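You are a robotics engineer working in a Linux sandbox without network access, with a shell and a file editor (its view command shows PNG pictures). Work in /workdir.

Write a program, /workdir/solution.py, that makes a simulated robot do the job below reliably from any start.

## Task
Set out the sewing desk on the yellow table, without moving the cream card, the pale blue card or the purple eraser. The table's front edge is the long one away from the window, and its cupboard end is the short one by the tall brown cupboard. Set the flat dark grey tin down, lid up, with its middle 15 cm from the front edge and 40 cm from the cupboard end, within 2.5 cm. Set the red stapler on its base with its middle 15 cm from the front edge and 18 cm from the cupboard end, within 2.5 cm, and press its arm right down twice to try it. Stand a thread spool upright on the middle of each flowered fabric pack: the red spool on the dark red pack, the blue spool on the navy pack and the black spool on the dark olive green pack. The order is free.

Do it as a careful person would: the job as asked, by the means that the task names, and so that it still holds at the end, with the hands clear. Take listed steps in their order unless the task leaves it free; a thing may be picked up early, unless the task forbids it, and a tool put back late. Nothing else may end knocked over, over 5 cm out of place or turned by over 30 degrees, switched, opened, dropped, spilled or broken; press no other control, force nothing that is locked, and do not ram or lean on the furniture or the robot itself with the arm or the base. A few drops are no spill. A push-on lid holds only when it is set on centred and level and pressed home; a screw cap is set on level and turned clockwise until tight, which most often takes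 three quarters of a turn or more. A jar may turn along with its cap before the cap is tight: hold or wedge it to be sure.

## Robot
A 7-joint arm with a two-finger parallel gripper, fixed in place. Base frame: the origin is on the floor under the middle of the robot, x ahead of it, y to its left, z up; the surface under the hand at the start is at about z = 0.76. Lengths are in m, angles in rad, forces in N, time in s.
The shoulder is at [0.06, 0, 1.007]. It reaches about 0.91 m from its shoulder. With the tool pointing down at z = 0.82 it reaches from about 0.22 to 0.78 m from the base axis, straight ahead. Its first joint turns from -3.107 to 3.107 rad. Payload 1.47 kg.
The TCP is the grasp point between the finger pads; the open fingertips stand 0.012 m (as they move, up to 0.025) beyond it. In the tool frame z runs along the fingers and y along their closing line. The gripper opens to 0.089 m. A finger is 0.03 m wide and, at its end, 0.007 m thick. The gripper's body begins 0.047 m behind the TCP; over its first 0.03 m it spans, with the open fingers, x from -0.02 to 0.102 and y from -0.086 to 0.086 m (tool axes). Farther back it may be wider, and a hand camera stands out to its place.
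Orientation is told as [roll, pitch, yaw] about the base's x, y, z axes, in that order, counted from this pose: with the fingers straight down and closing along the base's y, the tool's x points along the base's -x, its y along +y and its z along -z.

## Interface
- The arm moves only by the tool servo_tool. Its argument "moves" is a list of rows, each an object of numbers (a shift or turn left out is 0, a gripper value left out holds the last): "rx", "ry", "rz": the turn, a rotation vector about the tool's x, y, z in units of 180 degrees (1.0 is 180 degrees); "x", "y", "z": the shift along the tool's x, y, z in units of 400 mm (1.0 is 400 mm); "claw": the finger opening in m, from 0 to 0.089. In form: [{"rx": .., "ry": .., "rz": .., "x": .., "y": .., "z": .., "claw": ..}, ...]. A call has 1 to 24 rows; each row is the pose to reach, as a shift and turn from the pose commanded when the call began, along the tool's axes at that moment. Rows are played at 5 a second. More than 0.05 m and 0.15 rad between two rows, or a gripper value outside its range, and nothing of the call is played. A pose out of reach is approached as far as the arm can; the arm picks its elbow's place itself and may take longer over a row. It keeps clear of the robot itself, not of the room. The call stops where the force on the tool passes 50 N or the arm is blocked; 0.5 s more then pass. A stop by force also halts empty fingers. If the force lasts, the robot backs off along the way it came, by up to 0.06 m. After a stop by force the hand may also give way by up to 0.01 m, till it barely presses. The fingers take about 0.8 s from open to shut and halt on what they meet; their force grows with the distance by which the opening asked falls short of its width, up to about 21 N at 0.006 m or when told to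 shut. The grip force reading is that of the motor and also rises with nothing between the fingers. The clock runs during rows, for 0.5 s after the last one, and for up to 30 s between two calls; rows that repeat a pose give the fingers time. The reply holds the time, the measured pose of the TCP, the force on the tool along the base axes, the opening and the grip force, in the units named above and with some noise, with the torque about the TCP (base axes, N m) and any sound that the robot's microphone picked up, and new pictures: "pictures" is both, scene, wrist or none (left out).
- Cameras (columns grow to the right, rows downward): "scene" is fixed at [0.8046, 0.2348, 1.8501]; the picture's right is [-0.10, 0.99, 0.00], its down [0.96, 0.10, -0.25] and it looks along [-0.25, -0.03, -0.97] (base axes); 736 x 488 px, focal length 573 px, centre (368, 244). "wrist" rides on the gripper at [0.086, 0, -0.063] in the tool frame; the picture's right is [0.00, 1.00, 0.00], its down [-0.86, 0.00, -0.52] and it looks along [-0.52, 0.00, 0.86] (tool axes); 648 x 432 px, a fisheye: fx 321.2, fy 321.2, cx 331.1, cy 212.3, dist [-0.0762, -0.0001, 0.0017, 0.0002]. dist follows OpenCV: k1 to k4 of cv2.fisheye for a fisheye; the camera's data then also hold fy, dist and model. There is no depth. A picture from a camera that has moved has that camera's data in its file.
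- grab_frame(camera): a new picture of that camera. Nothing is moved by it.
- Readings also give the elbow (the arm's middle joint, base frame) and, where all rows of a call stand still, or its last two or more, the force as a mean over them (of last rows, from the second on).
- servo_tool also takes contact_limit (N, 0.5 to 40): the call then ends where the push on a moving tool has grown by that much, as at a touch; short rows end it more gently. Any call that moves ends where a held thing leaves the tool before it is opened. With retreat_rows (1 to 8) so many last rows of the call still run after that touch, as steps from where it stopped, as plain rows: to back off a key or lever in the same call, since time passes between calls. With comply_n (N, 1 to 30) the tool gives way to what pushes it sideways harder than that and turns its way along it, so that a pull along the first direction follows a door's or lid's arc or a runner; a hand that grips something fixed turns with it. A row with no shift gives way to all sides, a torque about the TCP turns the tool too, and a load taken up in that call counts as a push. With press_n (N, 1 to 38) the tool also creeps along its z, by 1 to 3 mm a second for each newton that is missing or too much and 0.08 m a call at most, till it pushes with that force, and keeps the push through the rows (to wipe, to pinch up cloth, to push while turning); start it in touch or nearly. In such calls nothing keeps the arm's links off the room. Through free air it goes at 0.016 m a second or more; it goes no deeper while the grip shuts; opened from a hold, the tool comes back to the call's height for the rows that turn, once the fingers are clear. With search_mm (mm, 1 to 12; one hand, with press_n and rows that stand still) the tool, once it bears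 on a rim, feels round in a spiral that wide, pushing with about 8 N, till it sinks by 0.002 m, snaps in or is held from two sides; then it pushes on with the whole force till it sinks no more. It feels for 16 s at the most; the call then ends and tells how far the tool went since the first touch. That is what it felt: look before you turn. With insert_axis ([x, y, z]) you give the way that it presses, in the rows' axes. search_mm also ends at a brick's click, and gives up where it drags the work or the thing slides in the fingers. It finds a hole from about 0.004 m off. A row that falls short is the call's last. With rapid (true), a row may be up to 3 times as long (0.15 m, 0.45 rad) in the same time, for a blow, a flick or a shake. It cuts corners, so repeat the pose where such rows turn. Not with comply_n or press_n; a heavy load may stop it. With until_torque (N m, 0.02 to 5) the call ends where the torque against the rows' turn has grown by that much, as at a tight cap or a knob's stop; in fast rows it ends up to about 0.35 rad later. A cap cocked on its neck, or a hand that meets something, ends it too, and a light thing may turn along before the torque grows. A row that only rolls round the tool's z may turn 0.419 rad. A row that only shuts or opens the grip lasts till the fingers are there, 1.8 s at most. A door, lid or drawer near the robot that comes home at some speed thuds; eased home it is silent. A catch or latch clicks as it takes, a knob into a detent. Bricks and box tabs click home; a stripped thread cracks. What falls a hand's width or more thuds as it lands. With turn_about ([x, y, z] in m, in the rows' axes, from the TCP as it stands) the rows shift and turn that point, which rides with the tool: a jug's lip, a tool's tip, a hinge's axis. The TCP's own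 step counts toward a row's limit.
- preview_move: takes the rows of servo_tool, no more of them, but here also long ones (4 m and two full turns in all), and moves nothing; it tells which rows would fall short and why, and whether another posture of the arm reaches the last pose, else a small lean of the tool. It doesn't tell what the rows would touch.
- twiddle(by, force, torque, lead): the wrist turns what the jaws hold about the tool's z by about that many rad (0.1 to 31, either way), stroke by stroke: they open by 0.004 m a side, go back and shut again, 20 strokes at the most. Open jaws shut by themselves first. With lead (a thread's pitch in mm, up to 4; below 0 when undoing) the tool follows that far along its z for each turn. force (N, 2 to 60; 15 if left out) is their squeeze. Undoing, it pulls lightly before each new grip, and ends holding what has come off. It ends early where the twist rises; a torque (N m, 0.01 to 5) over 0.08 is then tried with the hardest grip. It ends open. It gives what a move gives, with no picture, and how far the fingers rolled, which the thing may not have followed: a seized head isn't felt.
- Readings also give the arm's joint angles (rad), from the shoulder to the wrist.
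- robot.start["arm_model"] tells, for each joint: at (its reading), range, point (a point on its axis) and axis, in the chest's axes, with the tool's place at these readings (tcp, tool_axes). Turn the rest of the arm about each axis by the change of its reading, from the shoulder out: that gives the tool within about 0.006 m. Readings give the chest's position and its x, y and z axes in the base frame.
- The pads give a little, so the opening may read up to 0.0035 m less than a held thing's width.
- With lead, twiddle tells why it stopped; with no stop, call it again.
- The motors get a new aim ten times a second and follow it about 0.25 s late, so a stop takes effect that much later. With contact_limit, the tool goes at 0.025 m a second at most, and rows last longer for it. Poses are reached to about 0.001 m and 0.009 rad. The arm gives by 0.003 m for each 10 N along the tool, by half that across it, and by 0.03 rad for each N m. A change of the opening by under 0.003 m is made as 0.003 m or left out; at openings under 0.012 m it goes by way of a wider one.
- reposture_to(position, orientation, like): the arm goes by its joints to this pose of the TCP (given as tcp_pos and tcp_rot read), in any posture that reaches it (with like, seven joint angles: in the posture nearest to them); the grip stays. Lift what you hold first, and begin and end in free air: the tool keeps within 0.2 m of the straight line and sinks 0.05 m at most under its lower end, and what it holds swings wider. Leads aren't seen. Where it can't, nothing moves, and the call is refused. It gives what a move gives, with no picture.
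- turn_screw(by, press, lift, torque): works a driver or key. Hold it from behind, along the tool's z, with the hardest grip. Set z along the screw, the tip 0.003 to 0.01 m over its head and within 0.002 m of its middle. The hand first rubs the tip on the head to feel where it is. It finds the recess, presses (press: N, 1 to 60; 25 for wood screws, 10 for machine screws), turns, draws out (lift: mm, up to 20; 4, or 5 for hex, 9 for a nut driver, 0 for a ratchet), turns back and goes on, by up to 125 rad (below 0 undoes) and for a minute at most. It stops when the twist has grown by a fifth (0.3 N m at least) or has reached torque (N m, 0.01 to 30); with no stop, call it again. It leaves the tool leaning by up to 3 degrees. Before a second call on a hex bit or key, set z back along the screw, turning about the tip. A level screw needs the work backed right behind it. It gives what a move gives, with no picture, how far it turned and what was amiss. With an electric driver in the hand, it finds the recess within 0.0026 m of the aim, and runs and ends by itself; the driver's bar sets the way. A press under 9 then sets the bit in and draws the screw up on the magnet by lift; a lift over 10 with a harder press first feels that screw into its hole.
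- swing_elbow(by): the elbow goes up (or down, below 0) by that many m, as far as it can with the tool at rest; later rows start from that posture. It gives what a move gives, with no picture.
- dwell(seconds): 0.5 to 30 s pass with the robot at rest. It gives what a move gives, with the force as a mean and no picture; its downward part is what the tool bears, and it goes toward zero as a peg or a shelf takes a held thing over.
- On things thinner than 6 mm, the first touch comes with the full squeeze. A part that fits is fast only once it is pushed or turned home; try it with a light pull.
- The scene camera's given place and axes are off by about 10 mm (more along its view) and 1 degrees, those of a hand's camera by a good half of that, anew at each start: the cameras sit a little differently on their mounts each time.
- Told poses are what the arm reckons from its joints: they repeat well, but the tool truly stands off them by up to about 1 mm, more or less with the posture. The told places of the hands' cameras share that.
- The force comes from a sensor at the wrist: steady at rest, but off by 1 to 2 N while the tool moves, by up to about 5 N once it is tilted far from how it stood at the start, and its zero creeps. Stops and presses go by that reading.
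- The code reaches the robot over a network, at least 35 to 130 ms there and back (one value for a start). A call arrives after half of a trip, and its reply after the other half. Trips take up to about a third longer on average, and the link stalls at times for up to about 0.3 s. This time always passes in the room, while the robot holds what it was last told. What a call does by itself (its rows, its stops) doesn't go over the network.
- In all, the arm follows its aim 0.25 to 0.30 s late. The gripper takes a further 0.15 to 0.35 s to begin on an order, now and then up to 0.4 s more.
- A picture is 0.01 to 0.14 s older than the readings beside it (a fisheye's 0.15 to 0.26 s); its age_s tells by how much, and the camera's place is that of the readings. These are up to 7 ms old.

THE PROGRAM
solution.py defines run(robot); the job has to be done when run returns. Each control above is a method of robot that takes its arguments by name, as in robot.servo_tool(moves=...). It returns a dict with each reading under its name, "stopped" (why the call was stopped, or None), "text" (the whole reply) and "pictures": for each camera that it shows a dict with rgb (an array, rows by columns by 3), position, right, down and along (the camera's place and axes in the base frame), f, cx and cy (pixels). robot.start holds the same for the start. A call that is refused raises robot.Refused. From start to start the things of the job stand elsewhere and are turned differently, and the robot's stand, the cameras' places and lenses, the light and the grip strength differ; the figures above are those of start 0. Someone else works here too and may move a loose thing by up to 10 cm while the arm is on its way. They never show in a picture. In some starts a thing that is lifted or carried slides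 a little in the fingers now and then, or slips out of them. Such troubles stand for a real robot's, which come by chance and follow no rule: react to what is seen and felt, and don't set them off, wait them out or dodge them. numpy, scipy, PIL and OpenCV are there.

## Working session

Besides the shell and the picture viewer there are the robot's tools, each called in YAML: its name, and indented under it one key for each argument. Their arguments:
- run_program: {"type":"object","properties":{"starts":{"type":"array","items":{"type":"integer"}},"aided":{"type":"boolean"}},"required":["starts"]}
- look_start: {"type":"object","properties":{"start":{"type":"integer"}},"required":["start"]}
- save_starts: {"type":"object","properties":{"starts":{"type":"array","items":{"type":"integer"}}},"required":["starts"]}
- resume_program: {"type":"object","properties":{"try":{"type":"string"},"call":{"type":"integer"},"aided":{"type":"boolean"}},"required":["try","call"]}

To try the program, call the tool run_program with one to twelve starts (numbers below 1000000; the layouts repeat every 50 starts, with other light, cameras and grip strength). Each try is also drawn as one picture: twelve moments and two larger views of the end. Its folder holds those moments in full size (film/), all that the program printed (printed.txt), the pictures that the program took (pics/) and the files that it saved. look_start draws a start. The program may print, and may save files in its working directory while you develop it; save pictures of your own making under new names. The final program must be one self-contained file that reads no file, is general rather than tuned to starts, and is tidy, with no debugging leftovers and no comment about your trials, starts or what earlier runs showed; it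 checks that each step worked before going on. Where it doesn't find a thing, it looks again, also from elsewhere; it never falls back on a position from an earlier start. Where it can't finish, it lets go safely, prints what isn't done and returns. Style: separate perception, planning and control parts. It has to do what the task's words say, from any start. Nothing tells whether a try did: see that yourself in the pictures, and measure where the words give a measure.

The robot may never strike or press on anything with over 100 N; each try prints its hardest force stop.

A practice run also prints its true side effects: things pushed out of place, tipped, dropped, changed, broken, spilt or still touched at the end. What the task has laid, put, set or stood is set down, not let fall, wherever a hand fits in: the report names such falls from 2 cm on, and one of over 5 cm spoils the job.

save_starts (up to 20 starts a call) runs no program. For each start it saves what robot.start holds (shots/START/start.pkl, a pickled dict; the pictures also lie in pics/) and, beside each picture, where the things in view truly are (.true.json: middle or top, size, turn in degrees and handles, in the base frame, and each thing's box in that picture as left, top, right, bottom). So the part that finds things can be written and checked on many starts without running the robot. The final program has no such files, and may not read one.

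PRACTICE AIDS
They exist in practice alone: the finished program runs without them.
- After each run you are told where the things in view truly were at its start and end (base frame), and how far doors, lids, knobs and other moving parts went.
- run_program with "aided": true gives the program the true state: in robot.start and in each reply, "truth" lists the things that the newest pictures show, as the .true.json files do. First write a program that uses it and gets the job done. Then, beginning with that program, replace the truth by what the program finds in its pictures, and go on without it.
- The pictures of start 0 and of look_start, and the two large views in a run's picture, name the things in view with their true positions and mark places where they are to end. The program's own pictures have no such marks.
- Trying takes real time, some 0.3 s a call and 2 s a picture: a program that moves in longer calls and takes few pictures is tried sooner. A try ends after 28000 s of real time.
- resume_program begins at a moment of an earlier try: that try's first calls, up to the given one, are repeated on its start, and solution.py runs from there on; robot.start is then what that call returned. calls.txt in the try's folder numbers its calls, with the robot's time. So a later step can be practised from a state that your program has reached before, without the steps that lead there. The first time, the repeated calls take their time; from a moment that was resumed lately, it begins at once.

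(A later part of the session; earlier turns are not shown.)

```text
truly, at the end (base frame, m): button tin middle [0.422, 0.081, 0.771], turned -55.0 degrees; yellow table top [0.45, 0.52, 0.76], turned -90.0 degrees; stapler middle [0.51, -0.159, 0.776], turned 90.0 degrees; stapler arm middle [0.51, -0.157, 0.801], turned to -0.0 degrees (shut 0.0, open 9.0); thread spool middle [0.567, -0.072, 0.774], turned 35.0 degrees; red fabric pack middle [0.775, -0.035, 0.766], turned -72.0 degrees; thread spool middle [0.666, 0.032, 0.789], turned 56.0 degrees; navy fabric pack middle [0.659, 0.033, 0.766]; thread spool middle [0.815, 0.118, 0.794], turned 135.0 degrees; olive fabric pack middle [0.815, 0.117, 0.766], turned -68.0 degrees; cream gift card middle [0.344, 0.322, 0.76], turned 12.0 degrees; blue gift card middle [0.464, 0.531, 0.76], turned 102.0 degrees; eraser middle [0.375, -0.13, 0.766], turned -61.0 degrees; colouring kit middle [0.713, -0.184, 0.891], turned -91.0 degrees; dream catcher kit middle [0.659, -0.214, 0.86], turned -90.0 degrees; scratch art kit middle [0.684, -0.218, 0.867], turned -91.0 degrees
truly, parts that move: stapler arm turns from 0 (shut) to 9 (open) degrees: -0 at the start, -0 to 0.1 on the way, -0 at the end; button tin lid turns from 0 (shut) to 110 (open) degrees: -0 at the start, -0 to 1 on the way, 0 at the end; kitchen scale tare button slides from 0 (shut) to 2 (open) mm: -0 at the start, -0 to -0 on the way, -0 at the end
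.  -0.1 20. ] z 0.816 yaw 180 tilt 0 w 0.0347 27.5 Fz -2.5
  STOP 55.7 stopped in row 3: the force on the tool changed by as much as was asked; the commanded pose now lies on the row's line, as far along as the tool got | chest axes: [[1.0, 0.0, 0.0], [0.0, 1.0, 0.0], [0.0, 0.0, 1.0]]
set     stapler t55.7 rel [-0.6 -0.2 19. ] z 0.777 yaw 180 tilt 0 w 0.0347 27.5 Fz -0.6
left    stapler t59.4 rel [-7.000e-01 -1.000e-01  1.095e+02] z 0.776 yaw 180 tilt 0 w 0.0644 0.0 Fz 0.0
grip    button  t73.5 rel [ 1.3  2.7 10.7] z 0.771 yaw -180 tilt 0 w 0.0704 27.1 Fz 0.2
lift    button  t75.1 rel [ 1.1  2.8 10.7] z 0.801 yaw -180 tilt 1 w 0.0704 27.7 Fz -1.3
carry   button  t79.0 rel [-0.1  2.1 10.9] z 0.801 yaw -180 tilt 0 w 0.0704 27.2 Fz -1.0
  STOP 81.3 stopped in row 3: the force on the tool changed by as much as was asked; the commanded pose now lies on the row's line, as far along as the tool got | chest axes: [[1.0, 0.0, 0.0], [0.0, 1.0, 0.0], [0.0, 0.0, 1.0]]
set     button  t81.3 rel [ 0.1  2.5 10.3] z 0.771 yaw -180 tilt 0 w 0.0704 27.8 Fz 0.3
left    button  t85.0 rel [  0.2   3.  100.6] z 0.771 yaw -180 tilt 0 w 0.0884 0.1 Fz -0.2
grip    thread  t95.4 rel [-8.4 -0.2 10.3] z 0.782 yaw 124 tilt 0 w 0.0272 27.8 Fz 0.3
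lift    thread  t97.3 rel [-9.3 -0.  10.3] z 0.836 yaw 124 tilt 0 w 0.0272 27.5 Fz -0.4
carry   thread  t100.8 rel [-9.  -0.4 10.5] z 0.836 yaw 124 tilt 0 w 0.0272 27.9 Fz -0.2
  STOP 103.6 stopped in row 3: the force on the tool changed by as much as was asked; the commanded pose now lies on the row's line, as far along as the tool got | chest axes: [[1.0, 0.0, 0.0], [0.0, 1.0, 0.0], [0.0, 0.0, 1.0]]
set     thread  t103.6 rel [-9.2 -0.5 10.3] z 0.794 yaw 124 tilt 0 w 0.0272 27.7 Fz 0.6
left    thread  t107.2 rel [-66.3  -0.7  79.4] z 0.794 yaw 124 tilt 0 w 0.05 0.1 Fz 0.0
grip    thread  t115.8 rel [-3.7 -0.1 12.2] z 0.782 yaw 45 tilt 0 w 0.0268 28.3 Fz 0.7
lift    thread  t117.7 rel [-3.8 -0.3 12.8] z 0.837 yaw 45 tilt 0 w 0.0268 27.8 Fz -0.6
carry   thread  t120.8 rel [-3.5 -0.8 12.7] z 0.837 yaw 46 tilt 1 w 0.0268 27.8 Fz -0.3
  STOP 123.2 stopped in row 3: the force on the tool changed by as much as was asked; the commanded pose now lies on the row's line, as far along as the tool got | chest axes: [[1.0, 0.0, 0.0], [0.0, 1.0, 0.0], [0.0, 0.0, 1.0]]
set     thread  t123.2 rel [-3.8  0.8 12.2] z 0.802 yaw 46 tilt 1 w 0.0268 27.7 Fz -0.2
left    thread  t127.2 rel [-3.710e+01  1.000e-01  1.105e+02] z 0.789 yaw 45 tilt 4 w 0.05 0.0 Fz -0.4

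start 4: the program ran to its end; ended at 117 s after 77 calls; force stops 0; side effects: none; picture: runs/010_start4/film.png
truly, at the start (base frame, m): button tin middle [0.503, 0.381, 0.771], turned -55.0 degrees; yellow table top [0.4, 0.52, 0.76], turned -90.0 degrees; stapler middle [0.398, 0.094, 0.776], turned -70.0 degrees; stapler arm middle [0.399, 0.093, 0.801], turned to -0.0 degrees (shut 0.0, open 9.0); thread spool middle [0.495, -0.032, 0.781], turned -3.0 degrees; red fabric pack middle [0.725, -0.035, 0.766], turned -72.0 degrees; thread spool middle [0.575, 0.229, 0.781], turned 79.0 degrees; navy fabric pack middle [0.613, 0.032, 0.773], turned -85.0 degrees; thread spool middle [0.751, 0.402, 0.781], turned 141.0 degrees; olive fabric pack middle [0.765, 0.116, 0.766], turned -68.0 degrees; cream gift card middle [0.354, 0.286, 0.76], turned -64.0 degrees; blue gift card middle [0.335, 0.642, 0.76], turned -5.0 degrees; eraser middle [0.439, -0.234, 0.766], turned -27.0 degrees; button tin lid middle [0.503, 0.381, 0.788], turned to -0.0 degrees (shut 0.0, open 110.0); pink sewing kit middle [0.727, 0.254, 0.764], turned -90.0 degrees; weighing bowl middle [0.585, 0.63, 0.783], turned -90.0 degrees
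truly, at the end (base frame, m): button tin middle [0.372, 0.082, 0.771], turned -55.0 degrees; yellow table top [0.4, 0.52, 0.76], turned -90.0 degrees; stapler middle [0.29, -0.161, 0.776], turned -90.0 degrees; stapler arm middle [0.29, -0.162, 0.801], turned to -0.0 degrees (shut 0.0, open 9.0); thread spool middle [0.495, -0.032, 0.781], turned -3.0 degrees; red fabric pack middle [0.725, -0.035, 0.766], turned -72.0 degrees; thread spool middle [0.615, 0.033, 0.789], turned 71.0 degrees; navy fabric pack middle [0.609, 0.033, 0.766]; thread spool middle [0.765, 0.116, 0.794], turned 128.0 degrees; olive fabric pack middle [0.765, 0.116, 0.766], turned -68.0 degrees; cream gift card middle [0.354, 0.286, 0.76], turned -64.0 degrees; blue gift card middle [0.335, 0.642, 0.76], turned -5.0 degrees; eraser middle [0.439, -0.234, 0.766], turned -27.0 degrees; colouring kit middle [0.663, -0.184, 0.891], turned -91.0 degrees; dream catcher kit middle [0.609, -0.214, 0.86], turned -90.0 degrees; scratch art kit middle [0.634, -0.218, 0.867], turned -91.0 degrees
truly, parts that move: stapler arm turns from 0 (shut) to 9 (open) degrees: -0 at the start, -0 to 0.5 on the way, -0 at the end; button tin lid turns from 0 (shut) to 110 (open) degrees: -0 at the start, -0 to 0.7 on the way, -0 at the end; kitchen scale tare button slides from 0 (shut) to 2 (open) mm: -0 at the start, -0 to -0 on the way, -0 at the end
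ry   stapler t40.7 rel [ 0.5  0.5 19.8] z 0.816 yaw 0 tilt 1 w 0.0348 24.5 Fz -2.4
  STOP 43.3 stopped in row 3: the force on the tool changed by as much as was asked; the commanded pose now lies on the row's line, as far along as the tool got | chest axes: [[1.0, 0.0, 0.0], [0.0, 1.0, 0.0], [0.0, 0.0, 1.0]]
set     stapler t43.3 rel [ 1.2 -0.1 19.9] z 0.777 yaw 0 tilt 1 w 0.0348 24.8 Fz -0.7
left    stapler t47.0 rel [  0.9  -0.6 109.8] z 0.776 yaw 0 tilt 0 w 0.0644 0.1 Fz -0.3
grip    button  t61.6 rel [ 0.1  2.7 10.4] z 0.771 yaw -180 tilt 0 w 0.0705 25.2 Fz -0.3
lift    button  t63.3 rel [ 1.   2.6 10.8] z 0.801 yaw -180 tilt 0 w 0.0705 25.3 Fz -1.4
carry   button  t67.1 rel [ 0.1  3.4 10.6] z 0.801 yaw 180 tilt 1 w 0.0705 24.3 Fz -1.3
  STOP 69.4 stopped in row 3: the force on the tool changed by as much as was asked; the commanded pose now lies on the row's line, as far along as the tool got | chest axes: [[1.0, 0.0, 0.0], [0.0, 1.0, 0.0], [0.0, 0.0, 1.0]]
set     button  t69.4 rel [ 0.4  2.5 10.3] z 0.771 yaw 180 tilt 0 w 0.0705 24.6 Fz -0.6
left    button  t73.0 rel [ 0.8  2.8 99.8] z 0.771 yaw 180 tilt 0 w 0.0884 0.0 Fz -0.5
grip    thread  t83.4 rel [-9.1 -0.3 11.1] z 0.781 yaw 113 tilt 0 w 0.0272 24.6 Fz 0.4
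lift    thread  t85.2 rel [-8.7 -0.5 10.7] z 0.836 yaw 113 tilt 0 w 0.0272 25.1 Fz 0.1
carry   thread  t88.7 rel [-9.3 -0.6 10.8] z 0.836 yaw 112 tilt 0 w 0.0272 25.1 Fz 0.0
  STOP 91.6 stopped in row 3: the force on the tool changed by as much as was asked; the commanded pose now lies on the row's line, as far along as the tool got | chest axes: [[1.0, 0.0, 0.0], [0.0, 1.0, 0.0], [0.0, 0.0, 1.0]]
set     thread  t91.6 rel [-7.8 -0.4  8.9] z 0.794 yaw 116 tilt 0 w 0.0268 24.9 Fz 0.6
left    thread  t95.4 rel [-65.8  -0.6  78. ] z 0.794 yaw 117 tilt 0 w 0.0501 0.0 Fz 0.1
grip    thread  t104.0 rel [-4.1 -0.  12.7] z 0.782 yaw 57 tilt 0 w 0.0272 25.0 Fz 0.2
lift    thread  t105.8 rel [-4.  -0.1 13.5] z 0.836 yaw 57 tilt 0 w 0.0272 25.5 Fz -0.1
carry   thread  t108.7 rel [-4.7 -0.3 12.9] z 0.836 yaw 57 tilt 1 w 0.0272 24.8 Fz -0.4
  STOP 111.1 stopped in row 3: the force on the tool changed by as much as was asked; the commanded pose now lies on the row's line, as far along as the tool got | chest axes: [[1.0, 0.0, 0.0], [0.0, 1.0, 0.0], [0.0, 0.0, 1.0]]
set     thread  t111.1 rel [-4.7  0.1 12.8] z 0.802 yaw 57 tilt 1 w 0.0272 25.0 Fz -0.3
left    thread  t114.8 rel [-3.810e+01 -1.000e-01  1.109e+02] z 0.789 yaw 59 tilt 4 w 0.0501 0.0 Fz -0.3

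start 6: the program ran to its end; ended at 119 s after 77 calls; force stops 0; side effects: none; picture: runs/010_start6/film.png
truly, at the start (base frame, m): button tin middle [-0.007, 0.503, 0.771], turned -10.0 degrees; yellow table top [-0.05, 0.686, 0.76], turned -45.0 degrees; stapler middle [0.167, 0.319, 0.776], turned -25.0 degrees; stapler arm middle [0.169, 0.318, 0.801], turned to -0.0 degrees (shut 0.0, open 9.0); thread spool middle [0.521, 0.306, 0.781], turned -172.0 degrees; red fabric pack middle [0.572, 0.523, 0.766], turned -27.0 degrees; thread spool middle [0.267, 0.612, 0.781], turned 99.0 degrees; navy fabric pack middle [0.446, 0.492, 0.773], turned -40.0 degrees; thread spool middle [0.314, 0.829, 0.781], turned 131.0 degrees; olive fabric pack middle [0.493, 0.659, 0.766], turned -23.0 degrees; cream gift card middle [-0.002, 0.703, 0.76], turned -128.0 degrees; blue gift card middle [-0.109, 0.805, 0.76], turned 146.0 degrees; eraser middle [0.296, 0.144, 0.766], turned -111.0 degrees; button tin lid middle [-0.007, 0.503, 0.788], turned to -0.0 degrees (shut 0.0, open 110.0)
truly, at the end (base frame, m): button tin middle [0.24, 0.357, 0.771], turned -10.0 degrees; yellow table top [-0.05, 0.686, 0.76], turned -45.0 degrees; stapler middle [0.424, 0.198, 0.776], turned -45.0 degrees; stapler arm middle [0.425, 0.197, 0.801], turned to -0.0 degrees (shut 0.0, open 9.0); thread spool middle [0.521, 0.306, 0.781], turned -172.0 degrees; red fabric pack middle [0.572, 0.523, 0.766], turned -27.0 degrees; thread spool middle [0.448, 0.493, 0.789], turned 85.0 degrees; navy fabric pack middle [0.443, 0.489, 0.766]; thread spool middle [0.314, 0.829, 0.781], turned 131.0 degrees; olive fabric pack middle [0.452, 0.68, 0.767]; cream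 gift card middle [-0.002, 0.703, 0.76], turned -128.0 degrees; blue gift card middle [-0.109, 0.805, 0.76], turned 146.0 degrees; eraser middle [0.296, 0.144, 0.766], turned -111.0 degrees; colouring kit middle [0.634, 0.375, 0.891], turned -46.0 degrees; dream catcher kit middle [0.617, 0.315, 0.86], turned -45.0 degrees; scratch art kit middle [0.637, 0.33, 0.867], turned -46.0 degrees
truly, parts that move: stapler arm turns from 0 (shut) to 9 (open) degrees: -0 at the start, -0 to 0.1 on the way, -0 at the end; button tin lid turns from 0 (shut) to 110 (open) degrees: -0 at the start, -0 to 0.8 on the way, 0 at the end; kitchen scale tare button slides from 0 (shut) to 2 (open) mm: -0 at the start, -0 to -0 on the way, -0 at the end
Fz -0.3
lift    stapler t37.3 rel [ 0.2  0.5 20.3] z 0.816 yaw 0 tilt 0 w 0.0348 28.0 Fz -2.4
carry   stapler t40.8 rel [ 0.3 -0.7 20.2] z 0.816 yaw 0 tilt 0 w 0.0348 27.9 Fz -2.8
  STOP 43.6 stopped in row 3: the force on the tool changed by as much as was asked; the commanded pose now lies on the row's line, as far along as the tool got | chest axes: [[1.0, 0.0, 0.0], [0.0, 1.0, 0.0], [0.0, 0.0, 1.0]]
set     stapler t43.6 rel [ 0.6 -0.5 20. ] z 0.776 yaw 0 tilt 0 w 0.0348 28.1 Fz -1.0
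left    stapler t47.6 rel [  0.7  -0.  109.6] z 0.776 yaw 0 tilt 0 w 0.0645 0.0 Fz -0.4
grip    button  t61.8 rel [ 0.5  3.1 10.6] z 0.771 yaw -180 tilt 0 w 0.0704 27.9 Fz -0.3
lift    button  t63.6 rel [ 0.1  3.  10.8] z 0.801 yaw -180 tilt 1 w 0.0704 28.0 Fz -1.4
carry   button  t67.1 rel [-0.   2.2 11.1] z 0.801 yaw -180 tilt 1 w 0.0704 27.8 Fz -1.4
  STOP 69.5 stopped in row 3: the force on the tool changed by as much as was asked; the commanded pose now lies on the row's line, as far along as the tool got | chest axes: [[1.0, 0.0, 0.0], [0.0, 1.0, 0.0], [0.0, 0.0, 1.0]]
set     button  t69.5 rel [ 0.4  2.9 10.6] z 0.771 yaw -180 tilt 0 w 0.0704 27.4 Fz -0.1
left    button  t73.2 rel [  0.4   3.4 100.9] z 0.771 yaw -180 tilt 0 w 0.0884 0.0 Fz -0.3
  STOP 81.6 the arm fell short | chest position: [0.0001, 0.0001, 1.0071]
grip    thread  t83.5 rel [-32.9  -0.6  42.7] z 0.781 yaw 62 tilt 0 w 0.0 21.7 Fz 0.6
lift    thread  t85.2 rel [-43.8   0.1  54.3] z 0.781 yaw 62 tilt 0 w 0.0 21.7 Fz 0.4
carry   thread  t88.5 rel [-170.8 -162.2  -53.5] z 0.781 yaw 43 tilt 0 w 0.0 21.8 Fz 0.4
  STOP 91.6 no touch | chest position: [0.0001, 0.0001, 1.0071]
set     thread  t91.6 rel [-134.  -162.   -96.7] z 0.781 yaw 43 tilt 0 w 0.0 21.8 Fz 1.0
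left    thread  t95.8 rel [-191.8 -162.1  -28.3] z 0.781 yaw 43 tilt 0 w 0.0495 0.0 Fz 0.4
grip    thread  t104.7 rel [-4.3  0.9 12.4] z 0.782 yaw 33 tilt 1 w 0.0273 28.0 Fz 0.7
lift    thread  t106.7 rel [-4.6  0.4 12.9] z 0.837 yaw 33 tilt 1 w 0.0273 28.3 Fz 0.3
carry   thread  t109.8 rel [-4.   0.5 12.6] z 0.837 yaw 33 tilt 0 w 0.0273 27.7 Fz 0.2
  STOP 112.3 stopped in row 3: the force on the tool changed by as much as was asked; the commanded pose now lies on the row's line, as far along as the tool got | chest axes: [[1.0, 0.0, 0.0], [0.0, 1.0, 0.0], [0.0, 0.0, 1.0]]
set     thread  t112.3 rel [-3.5  0.6 11.9] z 0.802 yaw 33 tilt 0 w 0.0273 27.9 Fz -0.3
left    thread  t116.3 rel [-38.5   1.3 110.2] z 0.789 yaw 29 tilt 4 w 0.0499 0.0 Fz 0.2

start 7: the program ran to its end; ended at 116 s after 77 calls; force stops 0; side effects: none; picture: runs/010_start7/film.png
truly, at the start (base frame, m): button tin middle [0.466, 0.405, 0.771], turned -55.0 degrees; yellow table top [0.4, 0.47, 0.76], turned -90.0 degrees; stapler middle [0.435, 0.062, 0.776], turned -70.0 degrees; stapler arm middle [0.435, 0.061, 0.801], turned to -0.0 degrees (shut 0.0, open 9.0); thread spool middle [0.529, -0.144, 0.781], turned -158.0 degrees; red fabric pack middle [0.725, -0.085, 0.766], turned -72.0 degrees; thread spool middle [0.564, 0.159, 0.781], turned 140.0 degrees; navy fabric pack middle [0.613, -0.018, 0.773], turned -85.0 degrees; thread spool middle [0.637, 0.293, 0.781], turned 160.0 degrees; olive fabric pack middle [0.765, 0.066, 0.766], turned -68.0 degrees; cream gift card middle [0.291, 0.306, 0.76], turned -173.0 degrees; blue gift card middle [0.31, 0.682, 0.76], turned 78.0 degrees; eraser middle [0.284, -0.161, 0.766], turned 41.0 degrees; colouring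 kit middle [0.663, -0.234, 0.891], turned -91.0 degrees; dream catcher kit middle [0.609, -0.264, 0.86], turned -90.0 degrees; scratch art kit middle [0.634, -0.268, 0.867], turned -91.0 degrees
truly, at the end (base frame, m): button tin middle [0.375, 0.031, 0.771], turned -55.0 degrees; yellow table top [0.4, 0.47, 0.76], turned -90.0 degrees; stapler middle [0.391, -0.212, 0.776], turned -90.0 degrees; stapler arm middle [0.391, -0.213, 0.801], turned to -0.0 degrees (shut 0.0, open 9.0); thread spool middle [0.529, -0.144, 0.781], turned -158.0 degrees; red fabric pack middle [0.725, -0.085, 0.766], turned -72.0 degrees; thread spool middle [0.615, -0.017, 0.789], turned 135.0 degrees; navy fabric pack middle [0.609, -0.017, 0.766]; thread spool middle [0.766, 0.066, 0.791], turned 147.0 degrees; olive fabric pack middle [0.765, 0.066, 0.765]; cream gift card middle [0.291, 0.306, 0.76], turned -173.0 degrees; blue gift card middle [0.31, 0.682, 0.76], turned 78.0 degrees; eraser middle [0.284, -0.161, 0.766], turned 41.0 degrees; colouring kit middle [0.663, -0.234, 0.891], turned -91.0 degrees; dream catcher kit middle [0.609, -0.264, 0.86], turned -90.0 degrees; scratch art kit middle [0.634, -0.268, 0.867], turned -91.0 degrees
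truly, parts that move: stapler arm turns from 0 (shut) to 9 (open) degrees: -0 at the start, -0 to 0.1 on the way, -0 at the end; button tin lid turns from 0 (shut) to 110 (open) degrees: -0 at the start, -0 to 1.8 on the way, 0.2 at the end; kitchen scale tare button slides from 0 (shut) to 2 (open) mm: -0 at the start, -0 to -0 on the way, -0 at the end
36.9 rel [ 0.8 -0.9 20.9] z 0.815 yaw 0 tilt 0 w 0.0348 27.9 Fz -2.4
carry   stapler t40.4 rel [ 1.9 -1.4 20.4] z 0.816 yaw 0 tilt 0 w 0.0348 27.8 Fz -2.4
  STOP 43.0 stopped in row 3: the force on the tool changed by as much as was asked; the commanded pose now lies on the row's line, as far along as the tool got | chest axes: [[1.0, 0.0, 0.0], [0.0, 1.0, 0.0], [0.0, 0.0, 1.0]]
set     stapler t43.0 rel [ 2.4 -0.5 21.2] z 0.776 yaw 0 tilt 0 w 0.0348 27.7 Fz -2.0
left    stapler t46.7 rel [  2.2  -0.8 111.2] z 0.776 yaw 0 tilt 0 w 0.0644 0.1 Fz -0.2
grip    button  t61.0 rel [-0.5  3.7 10.9] z 0.771 yaw -180 tilt 0 w 0.0705 28.0 Fz -0.2
lift    button  t62.6 rel [-0.2  3.4 11. ] z 0.801 yaw -180 tilt 0 w 0.0705 27.3 Fz -1.6
carry   button  t66.9 rel [-2.5  3.9 17.8] z 0.794 yaw -180 tilt 2 w 0.0708 28.2 Fz -1.2
  STOP 68.8 stopped in row 3: the force on the tool changed by as much as was asked; the commanded pose now lies on the row's line, as far along as the tool got | chest axes: [[1.0, 0.0, 0.0], [0.0, 1.0, 0.0], [0.0, 0.0, 1.0]]
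set     button  t68.8 rel [-2.7  3.4 16. ] z 0.772 yaw -180 tilt 1 w 0.0708 27.6 Fz -0.9
left button tin unseen
grip    thread  t83.2 rel [-8.2 -1.6 10.7] z 0.782 yaw 136 tilt 0 w 0.0273 28.2 Fz 0.1
lift    thread  t85.0 rel [-9.1 -1.9 10.9] z 0.836 yaw 136 tilt 0 w 0.0273 27.5 Fz -0.2
carry   thread  t88.3 rel [-9.9 -1.7 12.2] z 0.835 yaw 135 tilt 0 w 0.0273 28.3 Fz 0.1
  STOP 90.9 stopped in row 3: the force on the tool changed by as much as was asked; the commanded pose now lies on the row's line, as far along as the tool got | chest axes: [[1.0, 0.0, 0.0], [0.0, 1.0, 0.0], [0.0, 0.0, 1.0]]
set     thread  t90.9 rel [-9.5 -2.5 12.8] z 0.794 yaw 135 tilt 0 w 0.0273 27.8 Fz -0.1
left    thread  t94.8 rel [-68.9  -0.2  84.5] z 0.791 yaw 135 tilt 7 w 0.0499 0.1 Fz 0.1
grip    thread  t103.3 rel [-5.  -2.2 12. ] z 0.782 yaw 124 tilt 0 w 0.0273 27.7 Fz 0.6
lift    thread  t105.2 rel [-5.1 -2.  12.6] z 0.836 yaw 124 tilt 0 w 0.0273 28.0 Fz -0.4
carry   thread  t108.0 rel [-4.7 -1.9 12.3] z 0.837 yaw 124 tilt 0 w 0.0273 28.0 Fz -0.3
  STOP 110.4 stopped in row 3: the force on the tool changed by as much as was asked; the commanded pose now lies on the row's line, as far along as the tool got | chest axes: [[1.0, 0.0, 0.0], [0.0, 1.0, 0.0], [0.0, 0.0, 1.0]]
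set     thread  t110.4 rel [-3.6 -1.9 12.5] z 0.802 yaw 124 tilt 0 w 0.0273 27.9 Fz 0.0
left    thread  t114.3 rel [-37.7  -0.8 109.5] z 0.789 yaw 123 tilt 4 w 0.0499 0.0 Fz 0.2

start 8: the program ran to its end; ended at 112 s after 76 calls; force stops 0; side effects: none; picture: runs/010_start8/film.png
truly, at the start (base frame, m): button tin middle [0.24, 0.537, 0.771], turned -10.0 degrees; yellow table top [0.056, 0.58, 0.76], turned -45.0 degrees; stapler middle [0.279, 0.285, 0.776], turned -25.0 degrees; stapler arm middle [0.28, 0.284, 0.801], turned to -0.0 degrees (shut 0.0, open 9.0); thread spool middle [0.518, 0.251, 0.781], turned -72.0 degrees; red fabric pack middle [0.678, 0.417, 0.766], turned -27.0 degrees; thread spool middle [0.392, 0.557, 0.781], turned 10.0 degrees; navy fabric pack middle [0.552, 0.386, 0.773], turned -40.0 degrees; thread spool middle [0.382, 0.725, 0.781], turned -9.0 degrees; olive fabric pack middle [0.6, 0.553, 0.766], turned -23.0 degrees; cream gift card middle [0.071, 0.38, 0.76], turned 136.0 degrees; blue gift card middle [-0.029, 0.663, 0.76], turned 107.0 degrees; eraser middle [0.23, 0.221, 0.766], turned 127.0 degrees; button tin lid middle [0.24, 0.537, 0.788], turned to -0.0 degrees (shut 0.0, open 110.0)
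truly, at the end (base frame, m): button tin middle [0.346, 0.25, 0.771], turned -10.0 degrees; yellow table top [0.056, 0.58, 0.76], turned -45.0 degrees; stapler middle [0.53, 0.092, 0.776], turned -45.0 degrees; stapler arm middle [0.531, 0.091, 0.801], turned to -0.0 degrees (shut 0.0, open 9.0); thread spool middle [0.518, 0.251, 0.781], turned -72.0 degrees; red fabric pack middle [0.678, 0.417, 0.766], turned -27.0 degrees; thread spool middle [0.554, 0.387, 0.789], turned 12.0 degrees; navy fabric pack middle [0.549, 0.384, 0.766]; thread spool middle [0.6, 0.552, 0.794], turned -9.0 degrees; olive fabric pack middle [0.6, 0.553, 0.766], turned -23.0 degrees; cream gift card middle [0.071, 0.38, 0.76], turned 136.0 degrees; blue gift card middle [-0.029, 0.663, 0.76], turned 107.0 degrees; eraser middle [0.23, 0.221, 0.766], turned 127.0 degrees; colouring kit middle [0.74, 0.269, 0.891], turned -46.0 degrees; dream catcher kit middle [0.724, 0.209, 0.86], turned -45.0 degrees; scratch art kit middle [0.743, 0.224, 0.867], turned -46.0 degrees
truly, parts that move: stapler arm turns from 0 (shut) to 9 (open) degrees: -0 at the start, -0 to 0.1 on the way, -0 at the end; button tin lid turns from 0 (shut) to 110 (open) degrees: -0 at the start, -0 to 0.3 on the way, 0 at the end; kitchen scale tare button slides from 0 (shut) to 2 (open) mm: -0 at the start, -0 to -0 on the way, -0 at the end
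0.0348 27.9 Fz -2.7
carry   stapler t39.8 rel [ 0.1 -0.1 19.7] z 0.816 yaw 0 tilt 0 w 0.0348 28.1 Fz -2.2
  STOP 42.4 stopped in row 3: the force on the tool changed by as much as was asked; the commanded pose now lies on the row's line, as far along as the tool got | chest axes: [[1.0, 0.0, 0.0], [0.0, 1.0, 0.0], [0.0, 0.0, 1.0]]
set     stapler t42.4 rel [ 0.6  0.1 20.2] z 0.776 yaw 0 tilt 0 w 0.0348 27.4 Fz -0.4
left    stapler t46.0 rel [  1.2  -0.6 109.3] z 0.776 yaw 0 tilt 0 w 0.0644 0.0 Fz -0.1
grip    button  t56.5 rel [ 0.4 -2.6 10.3] z 0.771 yaw 0 tilt 0 w 0.0705 28.2 Fz 0.2
lift    button  t58.1 rel [-0.7 -2.8 10.3] z 0.801 yaw 0 tilt 0 w 0.0705 27.8 Fz -1.4
carry   button  t61.8 rel [ 0.3 -2.5  9.6] z 0.802 yaw 0 tilt 0 w 0.0705 27.7 Fz -1.2
  STOP 64.1 stopped in row 3: the force on the tool changed by as much as was asked; the commanded pose now lies on the row's line, as far along as the tool got | chest axes: [[1.0, 0.0, 0.0], [0.0, 1.0, 0.0], [0.0, 0.0, 1.0]]
set     button  t64.1 rel [-0.3 -2.2  9.9] z 0.771 yaw 0 tilt 0 w 0.0705 27.8 Fz -0.5
left    button  t67.9 rel [-0.4 -2.7 99.7] z 0.771 yaw 0 tilt 0 w 0.0884 0.0 Fz -0.3
grip    thread  t78.1 rel [-7.7  0.6 10.9] z 0.782 yaw -71 tilt 1 w 0.0273 27.6 Fz 0.2
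lift    thread  t79.9 rel [-7.9  0.6 10.6] z 0.837 yaw -71 tilt 1 w 0.0273 28.1 Fz -0.1
carry   thread  t83.4 rel [-8.6  0.9 11.1] z 0.836 yaw -72 tilt 1 w 0.0273 27.8 Fz -0.1
  STOP 86.1 stopped in row 3: the force on the tool changed by as much as was asked; the commanded pose now lies on the row's line, as far along as the tool got | chest axes: [[1.0, 0.0, 0.0], [0.0, 1.0, 0.0], [0.0, 0.0, 1.0]]
set     thread  t86.1 rel [-8.8  0.3 10.6] z 0.794 yaw -66 tilt 1 w 0.0273 27.7 Fz 0.2
left    thread  t89.8 rel [-66.8   0.3  78.7] z 0.794 yaw -66 tilt 0 w 0.0499 0.0 Fz 0.0
grip    thread  t98.3 rel [-4.7  0.1 12.1] z 0.782 yaw -45 tilt 0 w 0.0267 27.6 Fz 0.0
lift    thread  t100.2 rel [-4.8  0.2 12.4] z 0.837 yaw -45 tilt 0 w 0.0267 28.2 Fz -0.5
carry   thread  t103.2 rel [-6.2  0.3 15.6] z 0.833 yaw -45 tilt 0 w 0.0273 27.7 Fz -0.3
  STOP 105.5 stopped in row 3: the force on the tool changed by as much as was asked; the commanded pose now lies on the row's line, as far along as the tool got | chest axes: [[1.0, 0.0, 0.0], [0.0, 1.0, 0.0], [0.0, 0.0, 1.0]]
set     thread  t105.5 rel [-6.2  0.7 15.6] z 0.802 yaw -45 tilt 0 w 0.0273 27.8 Fz -0.5
left    thread  t109.3 rel [-40.4   1.2 112.8] z 0.789 yaw -44 tilt 5 w 0.0499 0.0 Fz 0.0

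start 10: the program ran to its end; ended at 123 s after 77 calls; force stops 0; side effects: none; picture: runs/010_start10/film.png
truly, at the start (base frame, m): button tin middle [0.263, 0.565, 0.771], turned -55.0 degrees; yellow table top [0.35, 0.57, 0.76], turned -90.0 degrees; stapler middle [0.329, 0.11, 0.776], turned -70.0 degrees; stapler arm middle [0.33, 0.109, 0.801], turned to -0.0 degrees (shut 0.0, open 9.0); thread spool middle [0.443, -0.004, 0.781], turned 108.0 degrees; red fabric pack middle [0.675, 0.015, 0.766], turned -72.0 degrees; thread spool middle [0.57, 0.339, 0.781], turned -176.0 degrees; navy fabric pack middle [0.563, 0.082, 0.773], turned -85.0 degrees; thread spool middle [0.704, 0.422, 0.781], turned -112.0 degrees; olive fabric pack middle [0.715, 0.166, 0.766], turned -68.0 degrees; cream gift card middle [0.349, 0.367, 0.76], turned -109.0 degrees; blue gift card middle [0.341, 0.707, 0.76], turned -114.0 degrees; eraser middle [0.229, 0.137, 0.766], turned 51.0 degrees; button tin lid middle [0.263, 0.565, 0.788], turned to -0.0 degrees (shut 0.0, open 110.0); pink sewing kit middle [0.677, 0.304, 0.764], turned -90.0 degrees; weighing bowl middle [0.535, 0.68, 0.783], turned -90.0 degrees
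truly, at the end (base frame, m): button tin middle [0.324, 0.131, 0.771], turned -55.0 degrees; yellow table top [0.35, 0.57, 0.76], turned -90.0 degrees; stapler middle [0.341, -0.112, 0.776], turned -90.0 degrees; stapler arm middle [0.341, -0.113, 0.801], turned to -0.0 degrees (shut 0.0, open 9.0); thread spool middle [0.443, -0.004, 0.781], turned 108.0 degrees; red fabric pack middle [0.675, 0.015, 0.766], turned -72.0 degrees; thread spool middle [0.565, 0.082, 0.789], turned 165.0 degrees; navy fabric pack middle [0.559, 0.083, 0.766]; thread spool middle [0.714, 0.166, 0.794], turned -132.0 degrees; olive fabric pack middle [0.715, 0.166, 0.766], turned -68.0 degrees; cream gift card middle [0.349, 0.367, 0.76], turned -109.0 degrees; blue gift card middle [0.341, 0.707, 0.76], turned -114.0 degrees; eraser middle [0.229, 0.137, 0.766], turned 51.0 degrees; colouring kit middle [0.613, -0.134, 0.891], turned -91.0 degrees; dream catcher kit middle [0.559, -0.164, 0.86], turned -90.0 degrees; scratch art kit middle [0.584, -0.168, 0.867], turned -91.0 degrees
truly, parts that move: stapler arm turns from 0 (shut) to 9 (open) degrees: -0 at the start, -0 to 0.3 on the way, -0 at the end; button tin lid turns from 0 (shut) to 110 (open) degrees: -0 at the start, -0 to 1.2 on the way, 0 at the end; kitchen scale tare button slides from 0 (shut) to 2 (open) mm: -0 at the start, -0 to -0 on the way, -0 at the end
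 -2.6
carry   stapler t42.0 rel [ 0.6 -0.2 19.8] z 0.816 yaw 0 tilt 1 w 0.0348 27.8 Fz -2.1
  STOP 44.8 stopped in row 3: the force on the tool changed by as much as was asked; the commanded pose now lies on the row's line, as far along as the tool got | chest axes: [[1.0, 0.0, 0.0], [0.0, 1.0, 0.0], [0.0, 0.0, 1.0]]
set     stapler t44.8 rel [ 1.7 -1.1 19.2] z 0.777 yaw 0 tilt 1 w 0.0348 27.7 Fz -0.5
left    stapler t48.9 rel [  1.8  -1.  109.8] z 0.776 yaw 0 tilt 0 w 0.0644 0.0 Fz 0.0
grip    button  t63.2 rel [-0.4  2.8 11. ] z 0.771 yaw -180 tilt 0 w 0.0704 27.4 Fz 0.2
lift    button  t65.1 rel [-0.4  3.1 11.5] z 0.8 yaw -180 tilt 1 w 0.0704 27.5 Fz -1.1
carry   button  t69.9 rel [-1.5  2.9 11.7] z 0.8 yaw 180 tilt 1 w 0.0704 27.8 Fz -1.2
  STOP 72.3 stopped in row 3: the force on the tool changed by as much as was asked; the commanded pose now lies on the row's line, as far along as the tool got | chest axes: [[1.0, 0.0, 0.0], [0.0, 1.0, 0.0], [0.0, 0.0, 1.0]]
set     button  t72.3 rel [-1.3  3.  10.8] z 0.771 yaw 180 tilt 0 w 0.0704 27.5 Fz 0.2
left    button  t76.2 rel [ -1.7   3.6 101.1] z 0.771 yaw 180 tilt 0 w 0.0884 0.1 Fz -0.2
grip    thread  t86.9 rel [-8.3  0.9 10.3] z 0.782 yaw -143 tilt 0 w 0.0272 27.7 Fz -0.1
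lift    thread  t88.9 rel [-8.5  0.4 10.9] z 0.836 yaw -143 tilt 0 w 0.0272 28.1 Fz -0.7
carry   thread  t92.3 rel [-8.6  0.4 11.2] z 0.836 yaw -144 tilt 0 w 0.0272 28.2 Fz -0.7
  STOP 95.2 stopped in row 3: the force on the tool changed by as much as was asked; the commanded pose now lies on the row's line, as far along as the tool got | chest axes: [[1.0, 0.0, 0.0], [0.0, 1.0, 0.0], [0.0, 0.0, 1.0]]
set     thread  t95.2 rel [-8.9  0.6 10.4] z 0.794 yaw -143 tilt 0 w 0.0272 28.1 Fz 0.1
left    thread  t99.3 rel [-67.3  -0.5  79.4] z 0.794 yaw -144 tilt 0 w 0.05 0.1 Fz -0.7
grip    thread  t108.2 rel [-4.   0.6 12.2] z 0.782 yaw 153 tilt 0 w 0.0269 28.3 Fz 0.3
lift    thread  t110.2 rel [-4.3  0.5 12.5] z 0.837 yaw 153 tilt 0 w 0.0269 28.4 Fz -0.5
carry   thread  t113.6 rel [-4.   0.5 12.4] z 0.837 yaw 153 tilt 0 w 0.0269 28.0 Fz -0.2
  STOP 116.2 stopped in row 3: the force on the tool changed by as much as was asked; the commanded pose now lies on the row's line, as far along as the tool got | chest axes: [[1.0, 0.0, 0.0], [0.0, 1.0, 0.0], [0.0, 0.0, 1.0]]
set     thread  t116.2 rel [-4.7  0.2 12.2] z 0.802 yaw 153 tilt 1 w 0.0269 27.4 Fz -0.2
left    thread  t120.1 rel [-37.8   1.6 110.2] z 0.789 yaw 153 tilt 5 w 0.05 0.0 Fz -0.3

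start 11: the program ran to its end; ended at 117 s after 77 calls; force stops 0; side effects: none; picture: runs/010_start11/film.png
truly, at the start (base frame, m): button tin middle [0.375, 0.499, 0.771], turned -55.0 degrees; yellow table top [0.4, 0.52, 0.76], turned -90.0 degrees; stapler middle [0.335, 0.063, 0.776], turned -70.0 degrees; stapler arm middle [0.335, 0.062, 0.801], turned to -0.0 degrees (shut 0.0, open 9.0); thread spool middle [0.5, -0.06, 0.781], turned -90.0 degrees; red fabric pack middle [0.725, -0.035, 0.766], turned -72.0 degrees; thread spool middle [0.621, 0.274, 0.781], turned 93.0 degrees; navy fabric pack middle [0.613, 0.032, 0.773], turned -85.0 degrees; thread spool middle [0.779, 0.377, 0.781], turned 58.0 degrees; olive fabric pack middle [0.765, 0.117, 0.766], turned -68.0 degrees; cream gift card middle [0.528, 0.313, 0.76], turned -52.0 degrees; blue gift card middle [0.315, 0.665, 0.76], turned 166.0 degrees; eraser middle [0.281, -0.247, 0.766], turned -90.0 degrees; colouring kit middle [0.663, -0.184, 0.891], turned -91.0 degrees; dream catcher kit middle [0.609, -0.214, 0.86], turned -90.0 degrees; scratch art kit middle [0.634, -0.218, 0.867], turned -91.0 degrees
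truly, at the end (base frame, m): button tin middle [0.372, 0.081, 0.771], turned -55.0 degrees; yellow table top [0.4, 0.52, 0.76], turned -90.0 degrees; stapler middle [0.391, -0.16, 0.776], turned -90.0 degrees; stapler arm middle [0.391, -0.162, 0.801], turned to -0.0 degrees (shut 0.0, open 9.0); thread spool middle [0.5, -0.06, 0.781], turned -90.0 degrees; red fabric pack middle [0.725, -0.035, 0.766], turned -72.0 degrees; thread spool middle [0.621, 0.275, 0.781], turned 87.0 degrees; navy fabric pack middle [0.609, 0.033, 0.766]; thread spool middle [0.765, 0.117, 0.794], turned 43.0 degrees; olive fabric pack middle [0.765, 0.117, 0.766], turned -68.0 degrees; cream gift card middle [0.528, 0.313, 0.76], turned -52.0 degrees; blue gift card middle [0.315, 0.665, 0.76], turned 166.0 degrees; colouring kit middle [0.663, -0.184, 0.891], turned -91.0 degrees; dream catcher kit middle [0.609, -0.214, 0.86], turned -90.0 degrees; scratch art kit middle [0.634, -0.218, 0.867], turned -91.0 degrees; lolly stick kit middle [0.68, -0.22, 0.871], turned -89.0 degrees
truly, parts that move: stapler arm turns from 0 (shut) to 9 (open) degrees: -0 at the start, -0 to 0.4 on the way, -0 at the end; button tin lid turns from 0 (shut) to 110 (open) degrees: -0 at the start, -0 to 1.5 on the way, 0 at the end; kitchen scale tare button slides from 0 (shut) to 2 (open) mm: -0 at the start, -0 to -0 on the way, -0 at the end
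y   stapler t40.1 rel [ 0.  -0.1 20.3] z 0.816 yaw 0 tilt 0 w 0.0348 27.9 Fz -2.4
  STOP 42.7 stopped in row 3: the force on the tool changed by as much as was asked; the commanded pose now lies on the row's line, as far along as the tool got | chest axes: [[1.0, 0.0, 0.0], [0.0, 1.0, 0.0], [0.0, 0.0, 1.0]]
set     stapler t42.7 rel [ 0.8  0.5 19.2] z 0.777 yaw 0 tilt 0 w 0.0348 28.1 Fz -1.1
left    stapler t46.6 rel [ -0.   -1.6 110. ] z 0.776 yaw 0 tilt 0 w 0.0645 0.0 Fz -0.1
grip    button  t60.8 rel [ 0.1  2.4 11.4] z 0.771 yaw -180 tilt 0 w 0.0704 27.8 Fz -0.3
lift    button  t62.5 rel [-0.1  2.9 11.6] z 0.8 yaw -180 tilt 1 w 0.0704 27.1 Fz -1.5
carry   button  t66.9 rel [ 0.   3.1 11.6] z 0.8 yaw -180 tilt 1 w 0.0704 28.0 Fz -1.4
  STOP 69.2 stopped in row 3: the force on the tool changed by as much as was asked; the commanded pose now lies on the row's line, as far along as the tool got | chest axes: [[1.0, 0.0, 0.0], [0.0, 1.0, 0.0], [0.0, 0.0, 1.0]]
set     button  t69.2 rel [ 0.2  2.8 11.2] z 0.771 yaw -180 tilt 0 w 0.0704 28.0 Fz -0.7
left    button  t72.8 rel [  0.3   2.9 101.2] z 0.771 yaw -180 tilt 0 w 0.0884 0.0 Fz -0.4
grip    thread  t83.4 rel [-8.3  0.2 10.6] z 0.782 yaw 32 tilt 0 w 0.0273 28.1 Fz 0.7
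lift    thread  t85.2 rel [-9.   0.2 11. ] z 0.836 yaw 32 tilt 0 w 0.0273 28.4 Fz 0.0
carry   thread  t88.5 rel [-8.8 -0.7 10.9] z 0.836 yaw 32 tilt 0 w 0.0273 27.8 Fz 0.1
  STOP 91.2 stopped in row 3: the force on the tool changed by as much as was asked; the commanded pose now lies on the row's line, as far along as the tool got | chest axes: [[1.0, 0.0, 0.0], [0.0, 1.0, 0.0], [0.0, 0.0, 1.0]]
set     thread  t91.2 rel [-8.4  0.4 11. ] z 0.794 yaw 32 tilt 0 w 0.0273 27.8 Fz 0.8
left    thread  t95.0 rel [-67.3   0.2  79.7] z 0.794 yaw 32 tilt 0 w 0.0499 0.1 Fz 0.2
grip    thread  t103.5 rel [-4.9  0.5 11.8] z 0.782 yaw 69 tilt 0 w 0.0273 27.6 Fz 0.1
  STOP 105.2 stopped in row 6: the held thing left the tool; the commanded pose is now the measured one | chest axes: [[1.0, 0.0, 0.0], [0.0, 1.0, 0.0], [0.0, 0.0, 1.0]]
lift    thread  t105.2 rel [-23.5   0.2  63.7] z 0.782 yaw 63 tilt 0 w 0.0 19.9 Fz -0.2
carry   thread  t108.5 rel [-145.2   66.9   20. ] z 0.781 yaw -102 tilt 0 w 0.0 20.1 Fz -0.1
  STOP 111.2 no touch | chest position: [0.0001, -0.0, 1.0071]
set     thread  t111.2 rel [-127.6   66.9  -27.4] z 0.781 yaw -102 tilt 0 w 0.0 20.8 Fz 0.1
left    thread  t115.2 rel [-158.7   67.8   57.4] z 0.781 yaw -102 tilt 0 w 0.0499 0.1 Fz -0.1

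start 12: the program ran to its end; ended at 115 s after 76 calls; force stops 0; side effects: fabric olive was pushed out of place; picture: runs/010_start12/film.png
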